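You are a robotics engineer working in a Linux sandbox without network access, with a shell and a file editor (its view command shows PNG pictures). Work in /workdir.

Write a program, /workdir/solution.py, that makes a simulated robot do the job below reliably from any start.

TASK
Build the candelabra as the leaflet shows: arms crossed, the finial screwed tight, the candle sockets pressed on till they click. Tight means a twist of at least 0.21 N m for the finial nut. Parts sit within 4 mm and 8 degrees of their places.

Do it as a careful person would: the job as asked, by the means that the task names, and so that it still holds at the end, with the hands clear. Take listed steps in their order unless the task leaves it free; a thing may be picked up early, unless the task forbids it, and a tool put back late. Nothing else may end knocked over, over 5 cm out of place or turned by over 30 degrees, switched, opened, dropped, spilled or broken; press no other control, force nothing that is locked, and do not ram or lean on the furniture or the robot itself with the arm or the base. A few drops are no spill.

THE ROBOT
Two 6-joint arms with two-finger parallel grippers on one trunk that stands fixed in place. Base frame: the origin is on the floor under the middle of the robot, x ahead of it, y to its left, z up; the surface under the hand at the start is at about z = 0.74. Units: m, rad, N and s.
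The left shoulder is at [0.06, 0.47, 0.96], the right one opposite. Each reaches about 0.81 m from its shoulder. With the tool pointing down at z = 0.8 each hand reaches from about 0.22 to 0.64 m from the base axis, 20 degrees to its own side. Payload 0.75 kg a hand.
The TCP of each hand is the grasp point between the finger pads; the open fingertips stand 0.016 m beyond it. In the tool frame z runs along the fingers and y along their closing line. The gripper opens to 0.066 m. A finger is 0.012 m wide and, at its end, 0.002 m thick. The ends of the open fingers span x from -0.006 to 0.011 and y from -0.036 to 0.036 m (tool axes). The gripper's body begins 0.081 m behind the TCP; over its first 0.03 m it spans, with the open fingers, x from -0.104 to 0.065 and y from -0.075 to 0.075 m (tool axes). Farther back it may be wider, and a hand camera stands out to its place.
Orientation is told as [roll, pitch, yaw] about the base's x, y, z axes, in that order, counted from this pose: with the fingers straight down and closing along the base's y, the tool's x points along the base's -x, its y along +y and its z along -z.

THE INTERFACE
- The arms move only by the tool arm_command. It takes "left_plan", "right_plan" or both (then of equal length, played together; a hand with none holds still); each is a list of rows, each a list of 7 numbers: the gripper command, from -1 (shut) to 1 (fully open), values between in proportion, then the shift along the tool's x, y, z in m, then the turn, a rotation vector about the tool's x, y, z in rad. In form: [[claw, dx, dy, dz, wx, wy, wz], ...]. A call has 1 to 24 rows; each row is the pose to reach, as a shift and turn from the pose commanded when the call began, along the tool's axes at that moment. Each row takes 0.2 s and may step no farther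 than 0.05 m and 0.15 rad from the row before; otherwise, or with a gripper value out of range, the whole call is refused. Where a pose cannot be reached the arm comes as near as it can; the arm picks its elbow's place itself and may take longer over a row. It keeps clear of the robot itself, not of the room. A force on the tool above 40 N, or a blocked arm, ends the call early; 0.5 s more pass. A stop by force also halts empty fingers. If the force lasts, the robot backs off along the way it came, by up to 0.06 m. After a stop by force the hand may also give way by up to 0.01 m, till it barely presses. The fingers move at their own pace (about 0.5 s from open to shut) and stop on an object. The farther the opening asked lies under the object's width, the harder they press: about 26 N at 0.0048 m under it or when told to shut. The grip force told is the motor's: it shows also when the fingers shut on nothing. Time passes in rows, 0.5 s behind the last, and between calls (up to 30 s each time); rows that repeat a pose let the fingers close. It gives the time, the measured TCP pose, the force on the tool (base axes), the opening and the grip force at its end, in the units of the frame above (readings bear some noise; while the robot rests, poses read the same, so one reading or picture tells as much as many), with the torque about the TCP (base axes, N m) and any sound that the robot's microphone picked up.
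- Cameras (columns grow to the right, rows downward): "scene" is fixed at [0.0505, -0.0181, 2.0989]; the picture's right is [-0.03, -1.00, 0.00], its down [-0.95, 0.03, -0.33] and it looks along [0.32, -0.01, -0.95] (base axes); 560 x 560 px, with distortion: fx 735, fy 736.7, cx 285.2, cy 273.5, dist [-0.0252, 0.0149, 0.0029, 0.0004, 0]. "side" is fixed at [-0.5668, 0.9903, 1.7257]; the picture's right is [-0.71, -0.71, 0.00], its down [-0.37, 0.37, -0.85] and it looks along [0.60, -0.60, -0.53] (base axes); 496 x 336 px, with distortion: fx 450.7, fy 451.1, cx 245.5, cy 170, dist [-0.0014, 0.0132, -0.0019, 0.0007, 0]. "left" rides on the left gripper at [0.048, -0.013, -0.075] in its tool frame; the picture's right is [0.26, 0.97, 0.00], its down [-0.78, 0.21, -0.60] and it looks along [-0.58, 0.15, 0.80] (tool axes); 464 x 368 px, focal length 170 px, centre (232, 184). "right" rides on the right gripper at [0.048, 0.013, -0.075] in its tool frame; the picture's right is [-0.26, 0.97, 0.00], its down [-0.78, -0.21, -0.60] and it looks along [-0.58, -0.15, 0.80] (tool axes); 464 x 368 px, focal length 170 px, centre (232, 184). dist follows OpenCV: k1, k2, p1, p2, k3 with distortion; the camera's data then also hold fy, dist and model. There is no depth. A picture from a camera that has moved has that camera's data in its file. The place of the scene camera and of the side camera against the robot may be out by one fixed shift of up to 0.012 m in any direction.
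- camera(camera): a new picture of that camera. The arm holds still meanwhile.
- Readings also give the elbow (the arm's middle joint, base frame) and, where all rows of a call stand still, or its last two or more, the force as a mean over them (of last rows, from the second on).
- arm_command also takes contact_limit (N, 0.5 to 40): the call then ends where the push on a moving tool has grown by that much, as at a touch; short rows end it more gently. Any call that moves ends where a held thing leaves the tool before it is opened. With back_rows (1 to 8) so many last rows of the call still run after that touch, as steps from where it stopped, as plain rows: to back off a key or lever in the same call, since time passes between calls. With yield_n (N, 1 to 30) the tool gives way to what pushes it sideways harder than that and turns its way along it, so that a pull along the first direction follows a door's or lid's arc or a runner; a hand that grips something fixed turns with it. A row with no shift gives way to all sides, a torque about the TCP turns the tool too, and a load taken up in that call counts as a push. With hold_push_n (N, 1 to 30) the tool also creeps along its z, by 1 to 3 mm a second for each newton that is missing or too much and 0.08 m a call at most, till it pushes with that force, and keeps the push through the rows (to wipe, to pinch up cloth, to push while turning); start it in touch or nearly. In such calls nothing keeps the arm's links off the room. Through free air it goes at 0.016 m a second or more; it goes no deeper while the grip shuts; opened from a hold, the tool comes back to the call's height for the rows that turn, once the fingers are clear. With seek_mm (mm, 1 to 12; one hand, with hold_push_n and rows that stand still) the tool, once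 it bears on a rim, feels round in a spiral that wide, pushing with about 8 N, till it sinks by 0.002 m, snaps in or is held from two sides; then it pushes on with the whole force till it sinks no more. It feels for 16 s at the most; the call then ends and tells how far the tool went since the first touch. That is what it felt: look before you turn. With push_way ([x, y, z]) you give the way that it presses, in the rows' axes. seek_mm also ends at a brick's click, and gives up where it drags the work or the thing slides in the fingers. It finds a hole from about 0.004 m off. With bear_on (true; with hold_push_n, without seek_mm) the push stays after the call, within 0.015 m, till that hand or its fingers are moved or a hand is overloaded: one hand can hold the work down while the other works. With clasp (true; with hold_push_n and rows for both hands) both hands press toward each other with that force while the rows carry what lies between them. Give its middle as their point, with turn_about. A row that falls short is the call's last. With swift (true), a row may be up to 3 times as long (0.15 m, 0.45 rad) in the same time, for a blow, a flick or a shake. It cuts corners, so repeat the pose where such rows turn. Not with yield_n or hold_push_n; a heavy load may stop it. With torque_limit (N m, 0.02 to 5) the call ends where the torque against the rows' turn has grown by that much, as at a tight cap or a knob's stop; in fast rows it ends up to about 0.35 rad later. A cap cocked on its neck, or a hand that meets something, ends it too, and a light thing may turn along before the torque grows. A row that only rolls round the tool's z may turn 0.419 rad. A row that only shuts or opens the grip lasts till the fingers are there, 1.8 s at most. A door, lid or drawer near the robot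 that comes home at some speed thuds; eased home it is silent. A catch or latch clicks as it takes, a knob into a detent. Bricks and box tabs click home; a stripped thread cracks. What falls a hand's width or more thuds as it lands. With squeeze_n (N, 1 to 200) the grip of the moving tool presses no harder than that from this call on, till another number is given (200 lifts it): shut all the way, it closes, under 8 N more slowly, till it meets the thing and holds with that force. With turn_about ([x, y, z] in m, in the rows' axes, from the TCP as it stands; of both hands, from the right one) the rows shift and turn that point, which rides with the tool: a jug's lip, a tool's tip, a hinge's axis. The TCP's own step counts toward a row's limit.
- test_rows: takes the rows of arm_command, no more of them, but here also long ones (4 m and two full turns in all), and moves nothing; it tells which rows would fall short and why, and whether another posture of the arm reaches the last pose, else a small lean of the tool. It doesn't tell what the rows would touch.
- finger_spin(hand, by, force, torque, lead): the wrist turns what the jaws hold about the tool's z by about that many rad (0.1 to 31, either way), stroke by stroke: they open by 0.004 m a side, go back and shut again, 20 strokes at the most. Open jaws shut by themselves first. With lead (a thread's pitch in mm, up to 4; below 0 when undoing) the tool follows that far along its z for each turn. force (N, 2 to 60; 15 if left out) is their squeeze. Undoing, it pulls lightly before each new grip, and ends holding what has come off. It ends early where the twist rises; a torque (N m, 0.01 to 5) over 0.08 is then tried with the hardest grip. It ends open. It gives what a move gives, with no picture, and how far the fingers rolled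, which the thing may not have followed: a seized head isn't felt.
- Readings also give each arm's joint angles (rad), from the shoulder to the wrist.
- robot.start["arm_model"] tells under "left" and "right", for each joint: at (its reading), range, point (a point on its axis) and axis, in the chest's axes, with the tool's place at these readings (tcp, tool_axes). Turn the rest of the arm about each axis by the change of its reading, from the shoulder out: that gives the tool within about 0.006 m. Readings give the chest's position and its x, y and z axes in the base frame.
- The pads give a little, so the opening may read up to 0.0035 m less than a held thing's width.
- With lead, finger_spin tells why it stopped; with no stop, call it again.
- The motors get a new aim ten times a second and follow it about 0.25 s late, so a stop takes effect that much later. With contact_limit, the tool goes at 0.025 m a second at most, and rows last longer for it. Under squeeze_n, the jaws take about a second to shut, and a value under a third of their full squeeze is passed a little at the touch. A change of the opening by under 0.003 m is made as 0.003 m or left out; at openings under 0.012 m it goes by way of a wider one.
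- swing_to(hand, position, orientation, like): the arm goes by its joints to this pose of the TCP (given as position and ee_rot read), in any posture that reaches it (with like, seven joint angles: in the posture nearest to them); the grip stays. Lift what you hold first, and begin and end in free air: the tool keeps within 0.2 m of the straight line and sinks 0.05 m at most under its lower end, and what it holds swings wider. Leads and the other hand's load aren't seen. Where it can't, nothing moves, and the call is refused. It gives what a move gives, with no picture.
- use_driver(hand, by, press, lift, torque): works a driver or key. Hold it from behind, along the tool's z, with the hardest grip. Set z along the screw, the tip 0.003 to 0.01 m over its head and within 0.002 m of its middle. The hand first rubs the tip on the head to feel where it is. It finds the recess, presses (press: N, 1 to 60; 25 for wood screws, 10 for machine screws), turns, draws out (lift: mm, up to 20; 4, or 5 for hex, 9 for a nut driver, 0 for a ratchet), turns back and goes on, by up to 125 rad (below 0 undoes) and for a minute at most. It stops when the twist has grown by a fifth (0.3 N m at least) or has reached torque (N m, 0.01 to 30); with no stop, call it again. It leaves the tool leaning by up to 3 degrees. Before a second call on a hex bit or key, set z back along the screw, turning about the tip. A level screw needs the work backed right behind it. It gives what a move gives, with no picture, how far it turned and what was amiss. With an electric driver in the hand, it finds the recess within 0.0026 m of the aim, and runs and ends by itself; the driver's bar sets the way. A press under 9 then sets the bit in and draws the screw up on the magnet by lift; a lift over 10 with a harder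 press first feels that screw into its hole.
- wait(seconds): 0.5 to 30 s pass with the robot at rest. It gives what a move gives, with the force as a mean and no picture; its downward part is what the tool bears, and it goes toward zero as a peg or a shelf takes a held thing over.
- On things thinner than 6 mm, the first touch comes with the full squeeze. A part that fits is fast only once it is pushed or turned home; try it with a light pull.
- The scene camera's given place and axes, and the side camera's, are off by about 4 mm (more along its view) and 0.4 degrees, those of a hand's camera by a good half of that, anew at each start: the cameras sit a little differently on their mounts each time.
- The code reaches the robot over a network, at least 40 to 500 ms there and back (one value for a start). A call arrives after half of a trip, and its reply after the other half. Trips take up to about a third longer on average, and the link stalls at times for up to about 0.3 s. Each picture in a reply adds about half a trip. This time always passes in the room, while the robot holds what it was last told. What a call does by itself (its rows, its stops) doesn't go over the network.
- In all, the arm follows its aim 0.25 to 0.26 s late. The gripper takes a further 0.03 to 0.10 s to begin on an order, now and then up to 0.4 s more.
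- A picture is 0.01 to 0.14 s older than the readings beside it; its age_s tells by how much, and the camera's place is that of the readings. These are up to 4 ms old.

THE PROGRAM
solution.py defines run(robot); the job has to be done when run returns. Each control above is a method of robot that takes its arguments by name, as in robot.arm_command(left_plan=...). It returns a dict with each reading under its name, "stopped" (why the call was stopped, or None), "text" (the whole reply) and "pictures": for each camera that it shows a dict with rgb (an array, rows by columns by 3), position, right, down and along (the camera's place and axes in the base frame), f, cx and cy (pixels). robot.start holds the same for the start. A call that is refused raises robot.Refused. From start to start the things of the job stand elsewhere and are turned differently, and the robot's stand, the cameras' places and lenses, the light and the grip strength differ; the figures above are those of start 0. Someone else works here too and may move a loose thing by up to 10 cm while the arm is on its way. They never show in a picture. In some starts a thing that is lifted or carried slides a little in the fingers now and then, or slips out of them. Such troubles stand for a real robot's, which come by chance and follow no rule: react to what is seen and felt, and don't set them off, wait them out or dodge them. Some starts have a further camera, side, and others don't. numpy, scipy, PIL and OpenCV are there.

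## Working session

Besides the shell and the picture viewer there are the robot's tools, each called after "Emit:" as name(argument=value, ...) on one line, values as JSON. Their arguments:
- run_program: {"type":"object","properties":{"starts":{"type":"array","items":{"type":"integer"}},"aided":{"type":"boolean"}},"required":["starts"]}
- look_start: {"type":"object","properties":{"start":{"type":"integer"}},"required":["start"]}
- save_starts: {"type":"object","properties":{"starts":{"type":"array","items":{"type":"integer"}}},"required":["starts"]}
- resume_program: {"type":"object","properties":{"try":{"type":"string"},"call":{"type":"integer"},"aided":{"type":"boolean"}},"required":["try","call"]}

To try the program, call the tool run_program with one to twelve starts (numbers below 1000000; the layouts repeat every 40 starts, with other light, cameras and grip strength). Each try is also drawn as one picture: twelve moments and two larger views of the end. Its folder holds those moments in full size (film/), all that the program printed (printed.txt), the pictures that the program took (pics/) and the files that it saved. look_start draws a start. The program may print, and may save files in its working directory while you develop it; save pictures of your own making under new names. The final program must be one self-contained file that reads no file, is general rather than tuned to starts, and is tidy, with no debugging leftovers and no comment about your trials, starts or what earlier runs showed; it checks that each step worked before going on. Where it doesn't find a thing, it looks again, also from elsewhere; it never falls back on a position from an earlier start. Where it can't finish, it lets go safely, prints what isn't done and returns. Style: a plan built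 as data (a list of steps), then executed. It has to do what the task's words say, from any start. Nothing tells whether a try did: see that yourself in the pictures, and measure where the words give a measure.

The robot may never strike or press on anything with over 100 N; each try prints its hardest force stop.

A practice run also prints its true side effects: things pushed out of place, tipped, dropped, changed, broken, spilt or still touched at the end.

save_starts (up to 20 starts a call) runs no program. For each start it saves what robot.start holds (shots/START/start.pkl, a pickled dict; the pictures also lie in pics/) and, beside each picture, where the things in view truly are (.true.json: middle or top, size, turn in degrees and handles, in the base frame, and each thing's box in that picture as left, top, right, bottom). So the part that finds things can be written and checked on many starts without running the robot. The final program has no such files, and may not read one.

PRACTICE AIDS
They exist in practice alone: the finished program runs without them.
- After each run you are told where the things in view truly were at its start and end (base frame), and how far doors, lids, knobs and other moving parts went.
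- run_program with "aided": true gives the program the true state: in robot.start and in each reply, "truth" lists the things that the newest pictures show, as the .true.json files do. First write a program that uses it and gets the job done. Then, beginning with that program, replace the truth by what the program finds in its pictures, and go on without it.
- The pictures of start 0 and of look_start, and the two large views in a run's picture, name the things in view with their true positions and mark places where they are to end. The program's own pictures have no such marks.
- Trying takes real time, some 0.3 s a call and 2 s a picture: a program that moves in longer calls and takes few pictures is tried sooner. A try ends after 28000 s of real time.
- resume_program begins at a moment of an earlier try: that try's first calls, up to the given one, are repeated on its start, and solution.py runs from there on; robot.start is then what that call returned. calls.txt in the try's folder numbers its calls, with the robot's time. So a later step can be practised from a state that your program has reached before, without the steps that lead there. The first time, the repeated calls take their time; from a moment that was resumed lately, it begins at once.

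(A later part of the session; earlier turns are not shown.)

```bash
cd /workdir && cat src/d_bench.py
```

```text
# ---------------------------------------------------------------- the table and the ways over it

KIT = ['rack', 'arm', 'arm', 'purple bead', 'purple bead', 'pink bead', 'finial', 'spacer'] + ['ring', 'socket'] * 4
AREA = (0.12, -0.72), (0.84, 0.62)
HEADINGS = np.radians(np.arange(-180, 180, 10))
LOOK = 0.05  # how far above its goal the hand stops for a picture

# Poses for the left hand (x, y, z, heading, direction and amount of a tilt); the right hand mirrors them.
SURVEY = [(0.36, 0.27, 1.0, -0.6, 0, 0), (0.40, 0.34, 0.97, -2.3, 0, 0), (0.44, 0.2, 0.97, -2.2, -0.6, 0.35),
          (0.34, 0.30, 0.97, -1.6, 1.2, 0.4), (0.36, 0.02, 0.97, -1.1, 0, 0), (0.27, 0.2, 0.97, -0.5, 2.6, 0.3),
          (0.54, 0.22, 0.97, -0.4, 0, 0), (0.33, 0.12, 0.97, 0.2, 2.4, 0.35), (0.42, 0.15, 0.97, 1.0, 0, 0),
          (0.36, 0.22, 0.97, 0.9, -2.1, 0.4)]

# A planned move: `arm` takes `part`, seen as having the axes `axes`, so that it is `held`, and brings it to `goal`.
Move = collections.namedtuple('Move', 'cost part arm axes held goal', defaults=[None] * 4)

# A part's place on the candelabra: it has to find its way in at the height `mouth` over `base`, and ends at `rest`.
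Place = collections.namedtuple('Place', 'base rest mouth')


def missing(kinds, parts):
    """The entries of `kinds` for which there is no part."""
    return list((collections.Counter(kinds) - collections.Counter(part.kind for part in parts)).elements())


def likenesses(part):
    """The poses in which the part looks as it does now."""
    turns = HEADINGS if abs(part.R[2, 2]) > 0.9 and 'period' not in part.shape else (0, np.pi)
    return [part.moved(part.p, part.R @ rz(angle)) for angle in turns]


def side_holds(part):
    """The ways to take hold of a part across its axis, as (cost, the part in the tool's frame)."""
    (_, height, reach), top = part.shape['grip'], part.shape['body'][0][2]
    leans = part.shape.get('leans', (0, 0.15, 0.3, 0.45, 0.6, 0.7, 0.78, 0.85))
    if not part.upright:
        leans = np.outer((0.73, 0.6, 0.9, 0.4, 1.25, np.pi / 2, 1.9, 2.2, 2.4), (1, -1)).ravel()
    for lean, twist in itertools.product(leans, (-0.5, -0.25, 0, 0.25, 0.5) if part.kind == 'arm' else (0,)):
        R = attitude(twist, lean)
        p = height * UP - reach * R[:, 2]
        tips = p[2] + finger_points(0, 1, [0.016]) @ R[2]
        if part.R[2, 2] < -0.9:
            p[2] -= max(tips.max() + 0.002 - top, 0)
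        else:
            p[2] += max(0.002 + 0.002 * (abs(lean) > 0.65) - tips.min(), 0)
            p[0] -= 0.001 * np.sign(R[0, 2]) * (not part.upright)
        yield 0.3 * (part.kind == 'arm' and abs(twist) < 0.4), part.moved(-R.T @ p, R.T)


def end_holds(part):
    """The ways to take hold of a part on its side by its two ends."""
    for line, lean in itertools.product((part.R[:, 2], -part.R[:, 2]), (0, 0.3, 0.6)):
        R = attitude(bearing(line) - np.pi / 2, lean)
        R = turn(np.cross(R[:, 1], line)) @ R
        p = part.middle - (0.014 if part.kind == 'arm' else 0.009) * R[:, 2]
        yield 1.0, part.moved(R.T @ (part.p - p), R.T @ part.R)


def holds(part):
    if abs(part.R[2, 2]) > 0.5 or part.kind == 'candle':
        return side_holds(part)
    return end_holds(part) if part.kind == 'arm' else itertools.chain(side_holds(part), end_holds(part))


def rough_grips(part):
    """Tool poses with the fingers round a part anywhere along its length and from any side."""
    along = {'arm': 0.05 * part.R[:, 0], 'candle': 0.03 * part.R[:, 2]}.get(part.kind, 0)
    for k, heading, lean in itertools.product((0, -1, 1) if np.any(along) else (0,), HEADINGS, (0, 0.3, 0.6)):
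        (x, y, z), R = part.middle + k * along, attitude(heading, lean)
        yield np.r_[[x, y] - 0.009 * R[:2, 2], max(z - 0.011, TABLE + 0.003 + 0.004 * lean) - 0.016 * R[2, 2]], R


def pinch(held):
    """How wide a held part is between the fingers, and its point between their pads."""
    if abs(held.R[1, 2]) > 0.9:
        return held.shape['body'][0][2], held.middle
    return held.shape['grip'][0], held.at(0, held.shape['grip'][1])


def tool_pose(part, held):
    """The tool pose that has the held part where `part` is."""
    R = part.R @ held.R.T
    return part.p - R @ held.p, R


def opening_for(held):
    return 0.064 if abs(held.R[1, 2]) > 0.9 else min(pinch(held)[0] + 0.016, 0.064)


def over(p):
    """The place over a tool place from which the hand looks at it and comes down, clear of the robot's beam."""
    return p + LOOK * UP + [np.clip(0.225 - p[0], 0, 0.025), 0, 0]


def strain(q):
    """How near the joints are to their ends."""
    return (np.maximum(1 - np.minimum(q - LOWEST, HIGHEST - q) / 0.35, 0) ** 2).sum() + 0.15 * q[3] ** 2


def gaps(points, columns):
    """How far each point is from the nearest of these cylinders, taken as solid down to the table."""
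    low, high = points.min(axis=0) - 0.07, points.max(axis=0) + 0.07
    x, y, radius, _, top = columns.T
    near = (x + radius > low[0]) & (x - radius < high[0]) & (y + radius > low[1]) & (y - radius < high[1])
    x, y, radius, _, top = columns[near & (top > low[2])].T[:, :, None]
    return outside(np.hypot(points[:, 0] - x, points[:, 1] - y) - radius, points[:, 2] - top).min(axis=0, initial=0.07)


def outside(beside, above):
    return np.where(np.minimum(beside, above) > 0, np.hypot(beside, above), np.maximum(beside, above))


class Bench:
    """What is known of the table: the loose parts, the candelabra so far and whatever else is in the way."""

    def __init__(self, robot):
        self.robot, self.overhead = robot, Overhead(robot)
        self.arms = [Arm(robot, 'left'), Arm(robot, 'right')]
        self.loose, self.built = [], []
        self.clutter = [(np.zeros((1, 1)), TABLE + 0.19)]  # (map of the distance to it, its height)
        self.ground = self.mat = None
        self.backdrop = 0  # the tones of the scene camera's picture without the parts
        self.reserved = np.zeros((0, 5))  # cylinders where nothing may be put down
        self.due = None  # (kind, yaw, Place) of the part that is being put in its place

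    @property
    def foot(self):
        return self.built[0]

    def placed(self, kind):
        return [part for part in self.built if part.kind == kind]

    def lying(self, kind):
        return [part for part in self.loose if part.kind == kind]

    def others(self, *parts):
        return [part for part in self.loose + self.built if part not in parts]

    def columns(self, *parts):
        return cylinders(*self.others(*parts))

    def look_round(self):
        """Pictures of the table from both hands."""
        views = []
        for arm in self.arms:
            for x, y, z, heading, way, tilt in SURVEY:
                R = turn(tilt * level(way * arm.side - np.pi / 2)) @ attitude(heading * arm.side)
                poses = (arm.inverse(np.array([x, y * arm.side, z + rise]), R) for rise in (0, 0.04, 0.08, 0.12))
                q = next((q for q in poses if not self.built or self.clearance(arm, q, WIDEST, self.columns()) > 0.02), None)
                if q is not None:
                    arm.opening = WIDEST
                    self.travel(arm, q, margin=0.02 * bool(self.built))
                    views.append(arm.look())
        return views

    def survey(self):
        """Find the parts from above, then calibrate the arms and their cameras on them."""
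        self.park()
        for eye in (*self.arms, self.overhead):
            eye.error = 0 * eye.error
        scene = self.overhead.look()
        parts = detect([scene], ['foot'] + KIT)
        views = self.look_round()
        for view in views:
            align(view, parts)
        for reach in (6, 3):
            sights = sightings(scene, parts, 2.5) + [s for view in views for s in sightings(view, parts, reach)]
            misses = calibrate([*self.arms, self.overhead], [scene, *views], sights)
        for arm in self.arms:
            arm.read(arm.reply)
            if sum(view.eye is arm and miss < 1 for (view, *_), miss in zip(sights, misses)) < 12:
                raise Failed(f'the {arm.name} camera saw too little to be calibrated')
        self.park()
        scene = self.overhead.look()
        found = detect([scene], ['foot'] + KIT)
        found += detect(views, missing(['foot'] + KIT, found), found)
        if 'foot' in missing(['foot'], found):
            raise Failed('the foot is not to be seen')
        self.built = [part for part in found if part.kind == 'foot']
        self.loose = [part for part in found if part.kind != 'foot']
        self.built.append(Part('rod', self.foot.p))
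        self.find_candles(scene)
        self.mat = Map(views, *AREA).layer(0.005)[..., MAT] > 0.5
        self.map_clutter(scene)
        self.search(scene)
        self.backdrop = scene.without(self.others())

    def scan(self):
        """Look at the whole table afresh: keep the parts that are where they were, and search for the others.
        Tells whether the part that was due has turned out to sit in its place."""
        self.park()
        scene = self.overhead.look()
        if not self.find_foot([scene]) and not self.find_foot(self.look_round()):
            raise Failed('the foot is not to be seen')
        scene.free[scene.covered(self.built) > 0] = 0
        self.loose = [part for part in self.loose if not self.gone(part, scene)]
        if not self.lying('rack'):
            self.loose += detect([scene], ['rack'], self.others())
        self.find_candles(scene)
        self.map_clutter(scene)
        seated = self.due and self.due[0] in self.missing() and self.find_due(*self.due)
        self.due = None
        self.search(scene)
        return seated

    def gone(self, part, scene):
        """Whether the scene camera sees the part's place without the part."""
        twin, others = part.moved(part.p), self.others(part)
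        if len(edges([part], scene, others)[0]) < 0.4 * len(part.outline(scene)[0]):
            return False
        return fit([twin], [scene], sliding(twin, 0.002), others) < 0.45 or apart(twin.p, part.p) > 0.006

    def find_foot(self, views):
        if fit([part.moved(part.p) for part in self.built], views, sliding(self.foot, 0.003)) > 0.45:
            return True
        for foot in detect(views, ['foot']):
            shift = foot.p - self.foot.p
            for part in self.built:
                part.p = part.p + shift
            return True
        return False

    def find_candles(self, scene):
        for rack, x in itertools.product(self.lying('rack'), CANDLE_HOLES):
            candle = Part('candle', rack.at(x, 0.006))
            if 'candle' in self.missing() and all(apart(candle.p, other.p) > 0.02 for other in self.lying('candle')) \
                    and fit([candle.moved(candle.p)], [scene], sliding(candle, 0.0015), self.built) > 0.55:
                self.loose.append(candle)

    def find_due(self, kind, yaw, place):
        """Whether a part that left the hand over its place sits there. One that sticks higher up counts as loose."""
        parts = [Part(kind, place.base.at(0, z), rz(yaw)) for z in np.arange(place.rest, place.mouth + 0.003, 0.003)]
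        views = self.look_at(parts[0].middle, cylinders(parts[-1])[:, 4].max() - 0.015)
        support, part = max(((fit([part], views, sliding(part, 0.002) + [np.r_[0.0015 * UP, 0, 0, 0]], self.others()), part)
                             for part in parts), key=lambda entry: entry[0])
        seated = part.p[2] < place.base.p[2] + place.rest + 0.004
        if support > 0.55:
            (self.built if seated else self.loose).append(part)
        return support > 0.55 and seated

    def missing(self):
        return missing(KIT[1:] + ['candle'] * 4, self.others())

    def search(self, scene):
        """Find the parts that are not accounted for, however they lie: a hand goes and looks at each likely place."""
        for look, backdrop in ((lambda: [scene], self.backdrop), (self.look_round, 0)):
            if not self.missing():
                return
            chart, known = Map(look(), *WITHIN_REACH, backdrop), self.others(*self.lying('rack') * np.any(backdrop))
            guesses = [entry for kind in set(self.missing()) for lying in {False, 'fallen' in KINDS[kind]}
                       for entry in candidates(chart, kind, known, 3, lying)]
            for score, guess in sorted(guesses, key=lambda entry: -entry[0])[:8]:
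                if score > 0.1 and self.unaccounted(guess):
                    views = self.look_at(guess.middle, cylinders(guess)[:, 4].max())
                    support, part = identify(views, guess, self.others())
                    if not np.any(backdrop):
                        support *= (1 + sum(view.mat_round(part, self.others()) / len(views) for view in views)) / 2
                    if support > 0.53 and self.unaccounted(part):
                        self.loose.append(part)
                        self.map_clutter(scene)

    def unaccounted(self, part):
        """Whether a part of this kind is missing, and no known part is in this one's place."""
        return part.kind in self.missing() and all(np.linalg.norm(part.middle - other.middle) > 0.016
                                                   for other in self.others(*self.lying('rack')))

    def look_at(self, point, top):
        """Pictures of a point from three sides, taken with the fingers well above the height `top`."""
        views, columns = [], self.columns()
        for side in np.split(HEADINGS, 3):
            for rise in (0.045, 0.09, 0.14):
                poses = [(np.r_[(point - (0.025 + lean * 0.1) * level(heading))[:2], top + rise], attitude(heading, lean))
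                         for heading in side[3:-3] for lean in (0, 0.3, 0.6)]
                arm, index = self.best_hand(poses, WIDEST, columns, 0)
                if index is not None:
                    arm.opening = WIDEST
                    self.travel(arm, arm.joints(*poses[index]))
                    views.append(arm.look())
                    break
        return views

    def map_clutter(self, scene):
        """What is neither mat nor a part counts as low along its edge and as tall farther in."""
        chart = Map([scene], *AREA)
        above = chart.layer(0.005)
        mat = np.where(above[..., MAT] + above[..., SOLID] > 0.9, above[..., MAT] > 0.5, self.mat)
        for part in self.others():
            mat |= chart.covered(part, 0.012 + 0.4 * (cylinders(part)[:, 4].max() - TABLE) * (part in self.loose))
        self.mat = mat = cv2.morphologyEx(np.uint8(mat), cv2.MORPH_OPEN, np.ones((7, 7))) > 0
        rows, columns = np.flatnonzero(mat.sum(axis=1) > 100), np.flatnonzero(mat.sum(axis=0) > 40)
        table = np.zeros(mat.shape, bool)
        table[rows[0]:, :columns[-1]] = True

        def distance(free):
            return cv2.distanceTransform(np.uint8(free), cv2.DIST_L2, 5) * Map.CELL

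        depth = distance(table & ~mat)
        self.clutter = [(distance(depth < 0.005) - 0.005, TABLE + 0.04), (distance(depth < 0.022), TABLE + 0.2)]
        self.ground = np.minimum(distance(table), self.clutter[0][0])

    @staticmethod
    def lookup(field, points):
        cells = np.rint((points[..., :2] - AREA[0]) / Map.CELL).astype(int)
        cells = np.clip(cells, 0, np.subtract(field.shape, 1))
        return field[cells[..., 0], cells[..., 1]]

    def clearance(self, arm, q, opening, columns, held=None):
        """The least gap between the arm, with what it holds, and everything else."""
        elbow, p, R = arm.chain(q + arm.error[:6])
        hand = hand_points(round(opening, 3))
        points = p + hand @ R.T
        gap = (points[hand[:, 2] < -0.04, 2] - TABLE).min()
        if held is not None:
            points = np.vstack([points, p + (held.p + surface(held.kind) @ held.R.T) @ R.T])
        forearm = np.linspace(p - HAND * R[:, 2], elbow, 8)
        for cloud, radius in ((points, 0), (forearm, 0.04)):
            beam = outside(cloud[:, 0] - 0.181, abs(cloud[:, 2] - 0.805) - 0.031)
            fields = [outside(self.lookup(field, cloud), cloud[:, 2] - top) for field, top in self.clutter]
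            gap = min(gap, np.min([beam, gaps(cloud, columns), *fields]) - radius)
        plinth = outside(abs(points - arm.shoulder)[:, :2].max(axis=1) - 0.108, points[:, 2] - arm.shoulder[2])
        return min(gap, plinth.min())

    def travel(self, arm, goal, margin=0.02):
        """Take the arm to these joint angles, over whatever is in the way. The other arm goes to rest first."""
        if goal is None:
            raise Failed(f'the {arm.name} arm does not reach the place')
        if goal is not arm.rest:
            self.park(arm)
        columns, routes = self.columns(), []
        opening = max(arm.opening, arm.width)
        ends = [(q, arm.pose(q)[0]) for q in (arm.q, goal)]
        for height in np.arange(min(p[2] for _, p in ends), 1.26, 0.03):
            a, b = (q - SHOULDER_JOINT * min(max(height - p[2], 0) / apart(p, arm.shoulder), 0.9) for q, p in ends)
            gap = min(self.clearance(arm, q, opening, columns, arm.held)
                      for q in np.linspace(a, b, 2 * arm.rows_between(a, b) + 4))
            routes.append((gap, a, b))
            if gap >= margin:
                break
        gap, a, b = max(routes, key=lambda route: route[0])
        if gap < min(margin, 0.004):
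            raise Failed(f'there is no free way for the {arm.name} arm')
        corners = [q for q, before in zip((a, b, goal), (arm.q, a, b)) if abs(q - before).max() > 0.001] or [goal]
        last = [arm.q, *corners][-2]
        arm.follow(corners[:-1] + [goal + (last - goal) * 0.3 / arm.rows_between(last, goal), goal])
        if abs(arm.q - arm.aim - arm.lag.mean(axis=0)).max() > 0.03:
            arm.reset(arm.aim)

    def park(self, *busy):
        for arm in self.arms:
            if arm not in busy and arm.aim is not arm.rest:
                self.travel(arm, arm.rest)
                arm.reset(arm.rest)

    def best_pose(self, arm, poses, opening, columns, rise, spent=0.0, limit=np.inf):
        """Of these tool poses, the one with the most room and the least strain and lean, as (cost, index)."""
        rated, best = [], (limit, None)
        for index, (p, R) in enumerate(poses):
            q = arm.joints(p, R)
            above = None if q is None else arm.joints(p + rise * UP, R)
            if above is not None:
                balks = sum(abs(q - balk).max() < 0.4 for balk in arm.balks)
                rated.append((spent + max(strain(q), strain(above)) + 1.5 * (1 + R[2, 2]) + balks, index, q))
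        for cost, index, q in sorted(rated, key=lambda entry: entry[0]):
            if cost >= best[0]:
                break
            gap = self.clearance(arm, q, opening, columns)
            if gap > 0.003 and cost + 3 * (1 - min(gap / 0.02, 1)) ** 2 < best[0]:
                best = cost + 3 * (1 - min(gap / 0.02, 1)) ** 2, index
        return best

    def best_hand(self, poses, opening, columns, rise):
        """The arm that takes one of these tool poses best, and the index of that pose."""
        (_, index), arm = min(((self.best_pose(arm, poses, opening, columns, rise), arm) for arm in self.arms),
                              key=lambda option: option[0][0])
        return arm, index

    def plan(self, part, goals, rise, columns):
        """The best Move that takes the part to one of the poses `goals` from `rise` above it; with no goals, the best
        way to pick it up. Where there is none, the cost is infinite."""
        best, likes = Move(np.inf, part), likenesses(part)
        for arm, (cost, held) in itertools.product(self.arms, holds(part)):
            opening, picks = opening_for(held), [tool_pose(like, held) for like in likes]
            cost, pick = self.best_pose(arm, picks, opening, columns, LOOK, cost, best.cost)
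            if pick is None or not self.fits_round(part, picks[pick], opening):
                continue
            if not goals:
                best = Move(cost, part, arm, likes[pick].R, held)
                continue
            puts = [tool_pose(goal, held) for goal in goals]
            cost, goal = self.best_pose(arm, puts, min(pinch(held)[0] + 0.01, opening), columns, rise, cost, best.cost)
            if goal is not None:
                best = Move(cost, part, arm, likes[pick].R, held, goals[goal])
        return best

    @staticmethod
    def fits_round(part, pose, opening):
        """Whether the open hand at this pose keeps clear of the part that it is to take."""
        return gaps(pose[0] + hand_points(round(opening, 3)) @ pose[1].T, cylinders(part)).min() > 0.002

    def spots(self, part, axes, near, columns, count):
        """Free places on the mat for the part with one of these axes, the roomiest and best in reach first."""
        grid = np.array(list(itertools.product(np.arange(0.24, 0.66, 0.015), np.arange(-0.5, 0.55, 0.015), [TABLE])))
        rated = []
        for R in axes:
            model = resting(part.kind, np.zeros(3), R)
            room = np.full(len(grid), 0.035)
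            for x, y, radius, _, _ in cylinders(model)[::1 + len(model.shape['body']) // 5]:
                points = grid + [x, y, 0]
                room = np.minimum(room, np.minimum(self.lookup(self.ground, points), gaps(points, columns)) - radius)
            reach = np.hypot(*(grid - near.shoulder).T[:2])
            costs = -60 * room + 20 * np.maximum(abs(reach - 0.42) - 0.08, 0) + np.hypot(*(grid - part.p).T[:2])
            rated += [(cost, resting(part.kind, point, R)) for cost, point in zip(costs[room > 0.012], grid[room > 0.012])]
        chosen = []
        for _, spot in sorted(rated, key=lambda entry: entry[0]):
            if all(apart(spot.p, other.p) > 0.04 or abs(spot.R - other.R).max() > 0.55 for other in chosen):
                chosen.append(spot)
                if len(chosen) == count:
                    break
        return chosen


@functools.cache
def surface(kind):
    """Points on the bottom and top edges of a part's body."""
    return np.vstack([solid((radius, 0), (radius, height), sides=6, x=x) for x, radius, height in KINDS[kind]['body']])
```

```bash
cd /workdir && cat src/e_hands.py src/g_run.py dev/wrap.py
```

```text
# ---------------------------------------------------------------- taking, carrying and setting down

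def standing(kind):
    """The axes with which a part of this kind may be stood on the table."""
    return [rz(angle) for angle in HEADINGS[:18:2]] if kind == 'arm' else [np.eye(3)]


def halfway(kind):
    """The axes with which a fallen part may be let go: on its side, or so that it rights itself."""
    return [tipped(kind, angle, KINDS[kind].get('rights', np.pi / 2)) for angle in HEADINGS[::3]]


def confirm(bench, view, part):
    """Find a loose part in a hand's picture near the place where it is thought to be, and lying as it is thought to."""
    others = bench.others(part)
    support = fit([part], [view], sliding(part, 0.005), others)
    if support < 0.68:
        rival, seen = identify([view], part, others)
        if support < 0.45 or rival > support + 0.12 and abs(seen.R[:, 2] - part.R[:, 2]).max() > 0.3:
            bench.loose.remove(part)
            raise Failed(f'the {part.kind} is not where it was')


def gauge(arm, view):
    """Measure how the part lies in the fingers; where it does not show as expected, it may have slid."""
    x, y, z = arm.R.T
    rated = []
    for scale in (1, 3):
        part = arm.holding()
        pads = arm.R @ (pinch(arm.held)[1] - arm.held.p)
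        freedom = [np.r_[0.003 * scale * x, 0, 0, 0], np.r_[0.0007 * y, 0, 0, 0], np.r_[0.0015 * scale * z, 0, 0, 0],
                   turning(y, 0.03 * scale ** 1.5, pads)] + [turning(UP, 0.02)] * (part.kind == 'arm')
        rated.append((fit([part], [view], freedom) - 0.04 * (scale - 1), part))
        if rated[0][0] > 0.7:
            break
    support, part = max(rated, key=lambda entry: entry[0])
    if support < 0.35:
        raise Failed(f'the {part.kind} does not lie in the fingers as it should')
    arm.held = arm.relative(part)


def descend(arm, p, R):
    arm.line(p + 0.012 * UP, R)
    arm.settle(p + 0.012 * UP, R, 0.0015)
    arm.line(p, R, 0.006)


def close_on(arm, part):
    arm.grip(0)
    if not -0.005 < arm.width - pinch(arm.relative(part))[0] < 0.004:
        raise Failed(f'the fingers did not close on the {part.kind}')


def pick_up(bench, move):
    arm, part = move.arm, move.part
    arm.opening, part.R = opening_for(move.held), move.axes
    p, R = tool_pose(part, move.held)
    bench.travel(arm, arm.joints(over(p), R, 0.05))
    confirm(bench, arm.look(), part)
    p, R = tool_pose(part, move.held)
    descend(arm, p, R)
    arm.settle(p, R, 0.0012)
    if arm.push > TOUCH:
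        arm.line(arm.p + 0.0015 * UP)
    close_on(arm, part)
    arm.held = arm.relative(part)
    arm.held.p[1] -= pinch(arm.held)[1][1]
    bench.loose.remove(part)
    arm.line(over(arm.p), R, 0.015)
    gauge(arm, arm.look())


def let_go(arm, rise):
    """Open the fingers a little and draw them off, upward unless one lies under the part; gives the part as left."""
    part, arm.held = arm.holding(), None
    arm.grip(min(arm.width + 0.011, WIDEST))
    arm.line(arm.p + rise * (UP if abs(arm.R[2, 1]) < 0.3 else -arm.R[:, 2]), step=0.02)
    return part


def put_down(bench, arm, goal):
    p, R = tool_pose(goal, arm.held)
    bench.travel(arm, arm.joints(p + LOOK * UP, R, 0.1))
    with contextlib.suppress(Failed):
        gauge(arm, arm.look())
    p, R = tool_pose(goal, arm.held)
    descend(arm, p, R)
    left = let_go(arm, LOOK)
    if goal.upright:
        bench.loose.append(goal.moved(np.r_[left.p[:2], goal.p[2]]))
        confirm(bench, arm.look(), bench.loose[-1])
    else:
        arm.line(arm.p + LOOK * UP)
        bench.scan()


def put_back(bench, arm):
    """Put the held part down on the nearest free place."""
    part, columns = arm.holding(), bench.columns()
    axes = standing(part.kind) if part.upright else [rz(angle) @ part.R for angle in HEADINGS[::3]]
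    spots = bench.spots(part, axes, arm, np.vstack([columns, bench.reserved]), 24)
    goals = [like for spot in spots for like in likenesses(spot)]
    _, best = bench.best_pose(arm, [tool_pose(goal, arm.held) for goal in goals], arm.width + 0.011, columns, LOOK)
    if best is None:
        raise Failed(f'there is no place to put the {part.kind} down')
    put_down(bench, arm, goals[best])


def best_spot(bench, part, axes, onward, reserved=()):
    """The best Move to a free place, counting what `onward` says it will cost to go on from there."""
    columns = bench.columns(part)
    best = Move(np.inf, part)
    spots = [bench.spots(part, axes, arm, np.vstack([columns, bench.reserved, *reserved]), 40) for arm in bench.arms]
    if apart(part.p, bench.arms[0].shoulder) > apart(part.p, bench.arms[1].shoulder):
        spots.reverse()
    for tried, spot in enumerate(filter(None, itertools.chain(*itertools.zip_longest(*spots)))):
        if best.cost < (8 if tried > 16 else 1 if part.upright else 3):
            break
        move = bench.plan(part, likenesses(spot), LOOK, columns)
        if move.cost < best.cost:
            best = min(best, move._replace(cost=move.cost + onward(spot)), key=lambda option: option.cost)
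    return best


def set_aside(bench, part, onward=None, reserved=()):
    """The best Move that stands a part on a free place from where it can go on; else one that turns it part way."""
    def later(spot):
        return bench.plan(spot, [], 0, np.vstack([bench.columns(part, *bench.built), bench.reserved[:1]])).cost

    def rising(spot):
        stood = likenesses(resting(part.kind, spot.middle, np.eye(3)))
        return 0 if 'rights' in part.shape else bench.plan(spot, stood, LOOK, bench.columns(part)).cost + 2

    move = best_spot(bench, part, standing(part.kind), onward or later, reserved)
    if move.cost > 8 and not part.upright:
        return min(move, best_spot(bench, part, halfway(part.kind), rising, reserved), key=lambda move: move.cost)
    return move


def neighbours(bench, part):
    """The movable parts round this one, those first that are likeliest to be in a hand's way."""
    return sorted((other for other in bench.loose if other is not part and other.kind != 'rack'),
                  key=lambda other: min(apart(column, part.middle) - column[2] - column[4] / 2
                                        for column in cylinders(other)))


def make_room(bench, part):
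    """The Move that takes away a neighbour which keeps the hands from this part."""
    for count in (1, 2, 3, 4):
        cost, group = min(((bench.plan(part, [], 0, bench.columns(part, *group)).cost, group)
                           for group in itertools.combinations(neighbours(bench, part)[:4], count)),
                          key=lambda option: option[0], default=(np.inf, ()))
        if cost < bench.plan(part, [], 0, bench.columns(part)).cost - 0.5:
            return min((set_aside(bench, neighbour, None, cylinders(part) + [0, 0, 0.12, 0, 0]) for neighbour in group),
                       key=lambda move: move.cost)
    return Move(np.inf, part)


def pull_clear(bench, part):
    """Pinch a part wherever the fingers get round it, and lay it on a free place; tells whether there was a way."""
    for opening in (0.026, 0.036, 0.046, 0.056, 0.064):
        poses = [pose for pose in rough_grips(part) if bench.fits_round(part, pose, opening - 0.004)]
        arm, index = bench.best_hand(poses, opening, bench.columns(part), LOOK)
        if index is not None:
            break
    else:
        return False
    (p, R), before, arm.opening = poses[index], part.middle, opening
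    bench.travel(arm, arm.joints(over(p), R, 0.05))
    confirm(bench, arm.look(), part)
    descend(arm, p + part.middle - before, R)
    arm.grip(0)
    if arm.width < EMPTY:
        raise Failed(f'the fingers did not close on the {part.kind}')
    arm.held = arm.relative(part)
    bench.loose.remove(part)
    arm.line(over(arm.p), R, 0.015)
    put_back(bench, arm)
    return True


def carry(bench, move):
    """Make a Move on the table, or else something that will make it possible."""
    way = move if move.arm else make_room(bench, move.part)
    if way.arm:
        pick_up(bench, way)
        put_down(bench, way.arm, way.goal)
    elif not any(pull_clear(bench, part) for part in [move.part, *neighbours(bench, move.part)[:2]]):
        raise Failed(f'there is no way to move the {move.part.kind}')


def take(bench, kind, goals, rise):
    """Get a part of this kind into the hand that can bring it to one of the goals, as (arm, goal). On the way a part
    may have to be stood up, brought nearer or freed of a neighbour."""
    for _ in range(8):
        if not bench.lying(kind):
            raise Failed(f'no {kind} is to be seen')
        direct = sorted((bench.plan(part, goals, rise, bench.columns(part)) if part.upright else Move(np.inf, part)
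                         for part in bench.lying(kind)), key=lambda move: (move.cost, not move.part.upright))
        detour = best = direct[0]
        for part in (move.part for move in direct if best.cost > (8 if kind == 'candle' else 4)):
            detour = set_aside(bench, part, lambda spot: bench.plan(spot, goals, rise, bench.columns(part)).cost)
            if detour.arm:
                break
        if best.arm and best.cost <= detour.cost:
            pick_up(bench, best)
            return best.arm, best.goal
        carry(bench, detour)
    raise Failed(f'the {kind} cannot be brought to its place')


PLAN = [
    ('find the parts', Bench.survey),
    ('bring the foot within reach of both hands', slide_foot),
    ('clear the table round the foot', clear_round),
    ('thread the first purple bead', thread, 'purple bead'),
    ('thread the spacer', thread, 'spacer'),
    ('thread the pink bead', thread, 'pink bead'),
    ('thread the first arm', thread_arm),
    ('thread the second purple bead', thread, 'purple bead'),
    ('thread the second arm across the first', thread_arm),
    ('start the finial on its thread', start_finial),
    ('screw the finial tight', screw_finial),
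    *[(f'put on drip ring {n}', crown, 'ring') for n in (1, 2, 3, 4)],
    *[step for n in (1, 2, 3, 4) for step in ((f'put on socket {n}', crown, 'socket'),
                                              (f'press socket {n} until it clicks', press_socket))],
    *[(f'put in candle {n}', crown, 'candle') for n in (1, 2, 3, 4)],
    ('take the hands away', Bench.park),
]


def withdraw(bench, arm):
    """Draw a hand back from whatever it was doing, and put down what it still holds."""
    arm.read(bench.robot.wait(seconds=0.5))
    if arm.held:
        arm.grip(0)
    if arm.width < EMPTY or not arm.held:
        arm.held = None
        arm.grip(min(arm.width + 0.011, WIDEST))
    top = max([TABLE + 0.03] + [top for x, y, _, _, top in bench.columns() if apart((x, y), arm.p) < 0.1])
    with contextlib.suppress(Failed):
        arm.line(arm.p + np.clip(top + 0.045 - arm.p[2], 0.01, 0.15) * UP, step=0.015)
    arm.reset(arm.aim)
    if arm.held:
        put_back(bench, arm)


def recover(bench):
    """Clear the hands and look at the table afresh; tells whether the step has turned out to be done."""
    for arm in bench.arms:
        if arm.aim is not arm.rest:
            withdraw(bench, arm)
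    return bench.built and bench.scan()


def attempt(bench, text, action, *arguments):
    """Do one step, again if need be; tells whether it was done."""
    for arm in bench.arms:
        arm.balks = []
    for tries in range(6):
        try:
            if not (tries and recover(bench)):
                action(bench, *arguments)
            return True
        except (Failed, bench.robot.Refused) as trouble:
            print(f'Could not {text}: {trouble}.')
            for arm in bench.arms:
                arm.balks.append(arm.q)
    return False


def run(robot):
    bench, left = Bench(robot), list(PLAN)
    while left and attempt(bench, *left[0]):
        left.pop(0)
    if left:
        with contextlib.suppress(Failed, robot.Refused):
            recover(bench)
    print('Not done: ' + '; '.join(step[0] for step in left) + '.' if left else 'The candelabra is built.')


# ======== development wrapper
import pickle, os, sys, time, traceback, base64, zlib
np.set_printoptions(precision=4, suppress=True, linewidth=200)
VERBOSE = False
D = dict(views=[], fits=[], calls=[], states={}, notes=[])
NAME = {'foot': 'candelabra foot', 'arm': 'candelabra arm', 'ring': 'drip ring', 'spacer': 'gem spacer', 'finial': 'finial nut',
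        'purple bead': 'faceted bead', 'pink bead': 'faceted bead', 'candle': 'taper candle'}
class Spy:
    def __init__(s, robot, n): s.r = robot; s.start = robot.start; s.Refused = robot.Refused; s.n = n; s.t = 0; s.truth = None; s.rgb = None
    def __getattr__(s, name):
        f = getattr(s.r, name)
        def g(**kw):
            s.n += 1
            r = f(**kw); s.t = r.get('time', s.t); s.truth = r.get('truth', s.truth)
            if name == 'camera': s.pic = r['pictures'][kw['camera']]; s.rgb = s.pic['rgb']
            else:
                extra = [l[:260] for l in r['text'].split('\n') if not l.startswith(('left_', 'right_', 'chest', 'time')) and 'joints allow' not in l and l.strip()]
                if name != 'test_rows' and (r.get('stopped') or 'heard' in r['text'] or 'short' in r['text']): say('  !', name, extra)
            return r
        return g
LINES = []
def say(*a): LINES.append(' '.join(map(str, ['[%d %.0fs]' % (ROBOT.n, ROBOT.t), *a])))
def snap(parts): return [(p.kind, p.p.copy(), p.R.copy()) for p in parts]
def wrap_look(cls):
    old = cls.look
    def look(self):
        v = old(self); v.id = len(D['views'])
        D['views'].append(dict(rgb=ROBOT.rgb, given=getattr(self, 'given', None) and (self.given.c, self.given.R), pic={k: x for k, x in ROBOT.pic.items() if k != 'rgb'}, c=v.c, R=v.R, q=v.q, f=v.f, h=getattr(self, 'name', 'scene'), width=getattr(self, 'width', 0), truth=ROBOT.truth,
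                               n=ROBOT.n, by=sys._getframe(1).f_code.co_name, error=self.error.copy()))
        return v
    cls.look = look
wrap_look(Arm); wrap_look(Overhead)
_fit = fit
def fit(parts, views, freedom, others=()):
    by = sys._getframe(1).f_code.co_name; before = snap(parts)
    s = _fit(parts, views, freedom, others)
    if by not in ('detect', 'sightings', 'identify', '<genexpr>'):
        D['fits'].append(dict(view=views[0].id, by=by, before=before, after=snap(parts), support=s, others=snap(others)))
        if by == 'gone' and s > .62: pass
        elif VERBOSE or s < .45 or by != 'locate' or parts[0].kind != 'foot': say('   fit', len(D['fits']) - 1, by, parts[0].kind, 'sup %.2f' % s, 'd', ((parts[0].p - before[0][1]) * 1e3).round(1), np.degrees(turn_of(parts[0].R @ before[0][2].T)).round(1))
    return s
_send = Arm.send
def send(self, aims, **kw):
    try: _send(self, aims, **kw)
    finally: D['calls'].append(dict(n=ROBOT.n, h=self.name, by=sys._getframe(1).f_code.co_name, aim=self.aim.copy(), q=self.q.copy(), F=self.reply[self.name + '_ft_force'], M=self.reply[self.name + '_wrist_torque'], w=self.width, gf=self.reply[self.name + '_gripper_force']))
Arm.send = send
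_sink = Arm.sink
def sink(self, offset, z):
    a = self.p + self.R @ offset; r = _sink(self, offset, z)
    say('   sink from', a, 'to', self.p + self.R @ offset, 'want %.4f' % z, 'F', self.reply[self.name + '_ft_force']); return r
Arm.sink = sink
_identify = identify
def identify(views, guess, others):
    s, p = _identify(views, guess, others)
    if views:
        D['fits'].append(dict(view=views[0].id, views=[v.id for v in views], by='identify', before=snap([guess]), after=snap([p]), support=s, others=snap(others)))
    say('   fit', len(D['fits']) - 1, 'identify', p.kind, len(views), 'views sup %.2f' % s, p.middle, 'tilt %.0f' % np.degrees(np.arccos(p.R[2, 2])), 'yaw %.0f' % np.degrees(bearing(p.R[:, 2]))); return s, p
_scan = Bench.search
def scan(self, *a):
    _scan(self, *a); say('  scan', [(p.kind[:4], *(p.p[:2] * 1e3).round().astype(int).tolist(), round(float(getattr(p, 'score', 0)), 2)) + (() if p.upright else ('lying',)) for p in self.built[:1] + self.loose])
Bench.search = scan
_pull = pull_clear
def pull_clear(bench, part):
    say('  pull', part.kind, part.middle); r = _pull(bench, part); say('  pulled', r); return r
_pick = pick_up
def pick_up(bench, move):
    say('  pick', move.part.kind, move.part.p[:2], move.arm.name, 'cost %.2f lean %.2f' % (move.cost, np.arccos(-tool_pose(move.part.moved(move.part.p, move.axes), move.held)[1][2, 2])), '->', move.goal and move.goal.p)
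    _pick(bench, move); a = move.arm
    say('  held', (a.held.p * 1e3).round(1), 'w', a.width, 'gf', a.reply[a.name + '_gripper_force'])
def state(bench):
    return dict(n=ROBOT.n, arms=[(a.error, a.mount, a.aim, a.aim is a.rest, a.opening, a.held and snap([a.held])[0], a.lag) for a in bench.arms], overhead=(bench.overhead.error, bench.overhead.given.c, bench.overhead.given.R),
                loose=snap(bench.loose), built=snap(bench.built), rest={k: v for k, v in bench.__dict__.items() if k in ('reserved',)}, backdrop=None,
                mat=None if bench.mat is None else np.packbits(bench.mat))
def restore(robot, S):
    class R0: pass
    r0 = R0(); r0.start = dict(robot.start)
    if 'left_position' not in r0.start: r0.start.update(robot.wait(seconds=0.5))
    r0.start['pictures'] = {k: robot.camera(camera=k)['pictures'][k] for k in ('left', 'right', 'scene')}
    bench = Bench(r0); bench.robot = bench.overhead.robot = robot
    for a, (e, m, aim, rest, o, h, lag) in zip(bench.arms, S['arms']):
        a.robot = robot; a.error, a.mount, a.aim, a.opening, a.held = e, m, a.rest if rest else aim, o, h and Part(*h); a.read(a.reply)
    bench.overhead.error = S['overhead'][0]
    bench.loose = [Part(*p) for p in S['loose']]; bench.built = [Part(*p) for p in S['built']]; bench.__dict__.update(S['rest'])
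    ch = Map([], *AREA); sh = len(ch.x), len(ch.y)
    bench.mat = np.unpackbits(S['mat'])[:sh[0] * sh[1]].reshape(sh) > 0
    bench.clutter = [(np.ones((1, 1)), 0)]; bench.ground = None
    return bench
_run = run
def run(robot):
    global ROBOT, Bench
    S = pickle.loads(zlib.decompress(base64.b64decode(RESUME))) if RESUME else None
    ROBOT = Spy(robot, S['n'] if S else 0); t0 = time.time()
    for k, (text, action, *args) in enumerate(PLAN):
        def step(bench, *a, action=action, text=text, k=k):
            if k not in D['states']: D['states'][k] = state(bench); D['states'][k]['maps'] = [(np.float16(f), t) for f, t in bench.clutter], None if bench.ground is None else np.float16(bench.ground)
            say('== step', k, text, 'real %.0f' % (time.time() - t0))
            return action(bench, *a)
        PLAN[k] = (text, step, *args)
    if STOP: del PLAN[STOP:]
    if S:
        del PLAN[:FIRST]
        b = restore(ROBOT, S); b.clutter = [(np.float32(f), t) for f, t in S['maps'][0]]; b.ground = np.float32(S['maps'][1])
        Bench = lambda robot: b
    global print
    print = say
    try: _run(ROBOT)
    except Failed: pass
    except Exception: say('FAILED ' + traceback.format_exc()[-900:])
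    finally:
        del print
        open('printed_full.txt', 'w').write('\n'.join(LINES))
        print('\n'.join([l[:900 if 'File' in l else 150] for l in LINES if 'FAILED' in l or 'Could not' in l or 'is built' in l or ('!' in l and 'snap' not in l and 'torque grew' not in l) or 'N m' in l][-14:] + [l for l in LINES if '== step' in l][-1:]))
        print('end real %.0f' % (time.time() - t0)); pickle.dump(D, open('log.pkl', 'wb'))
```

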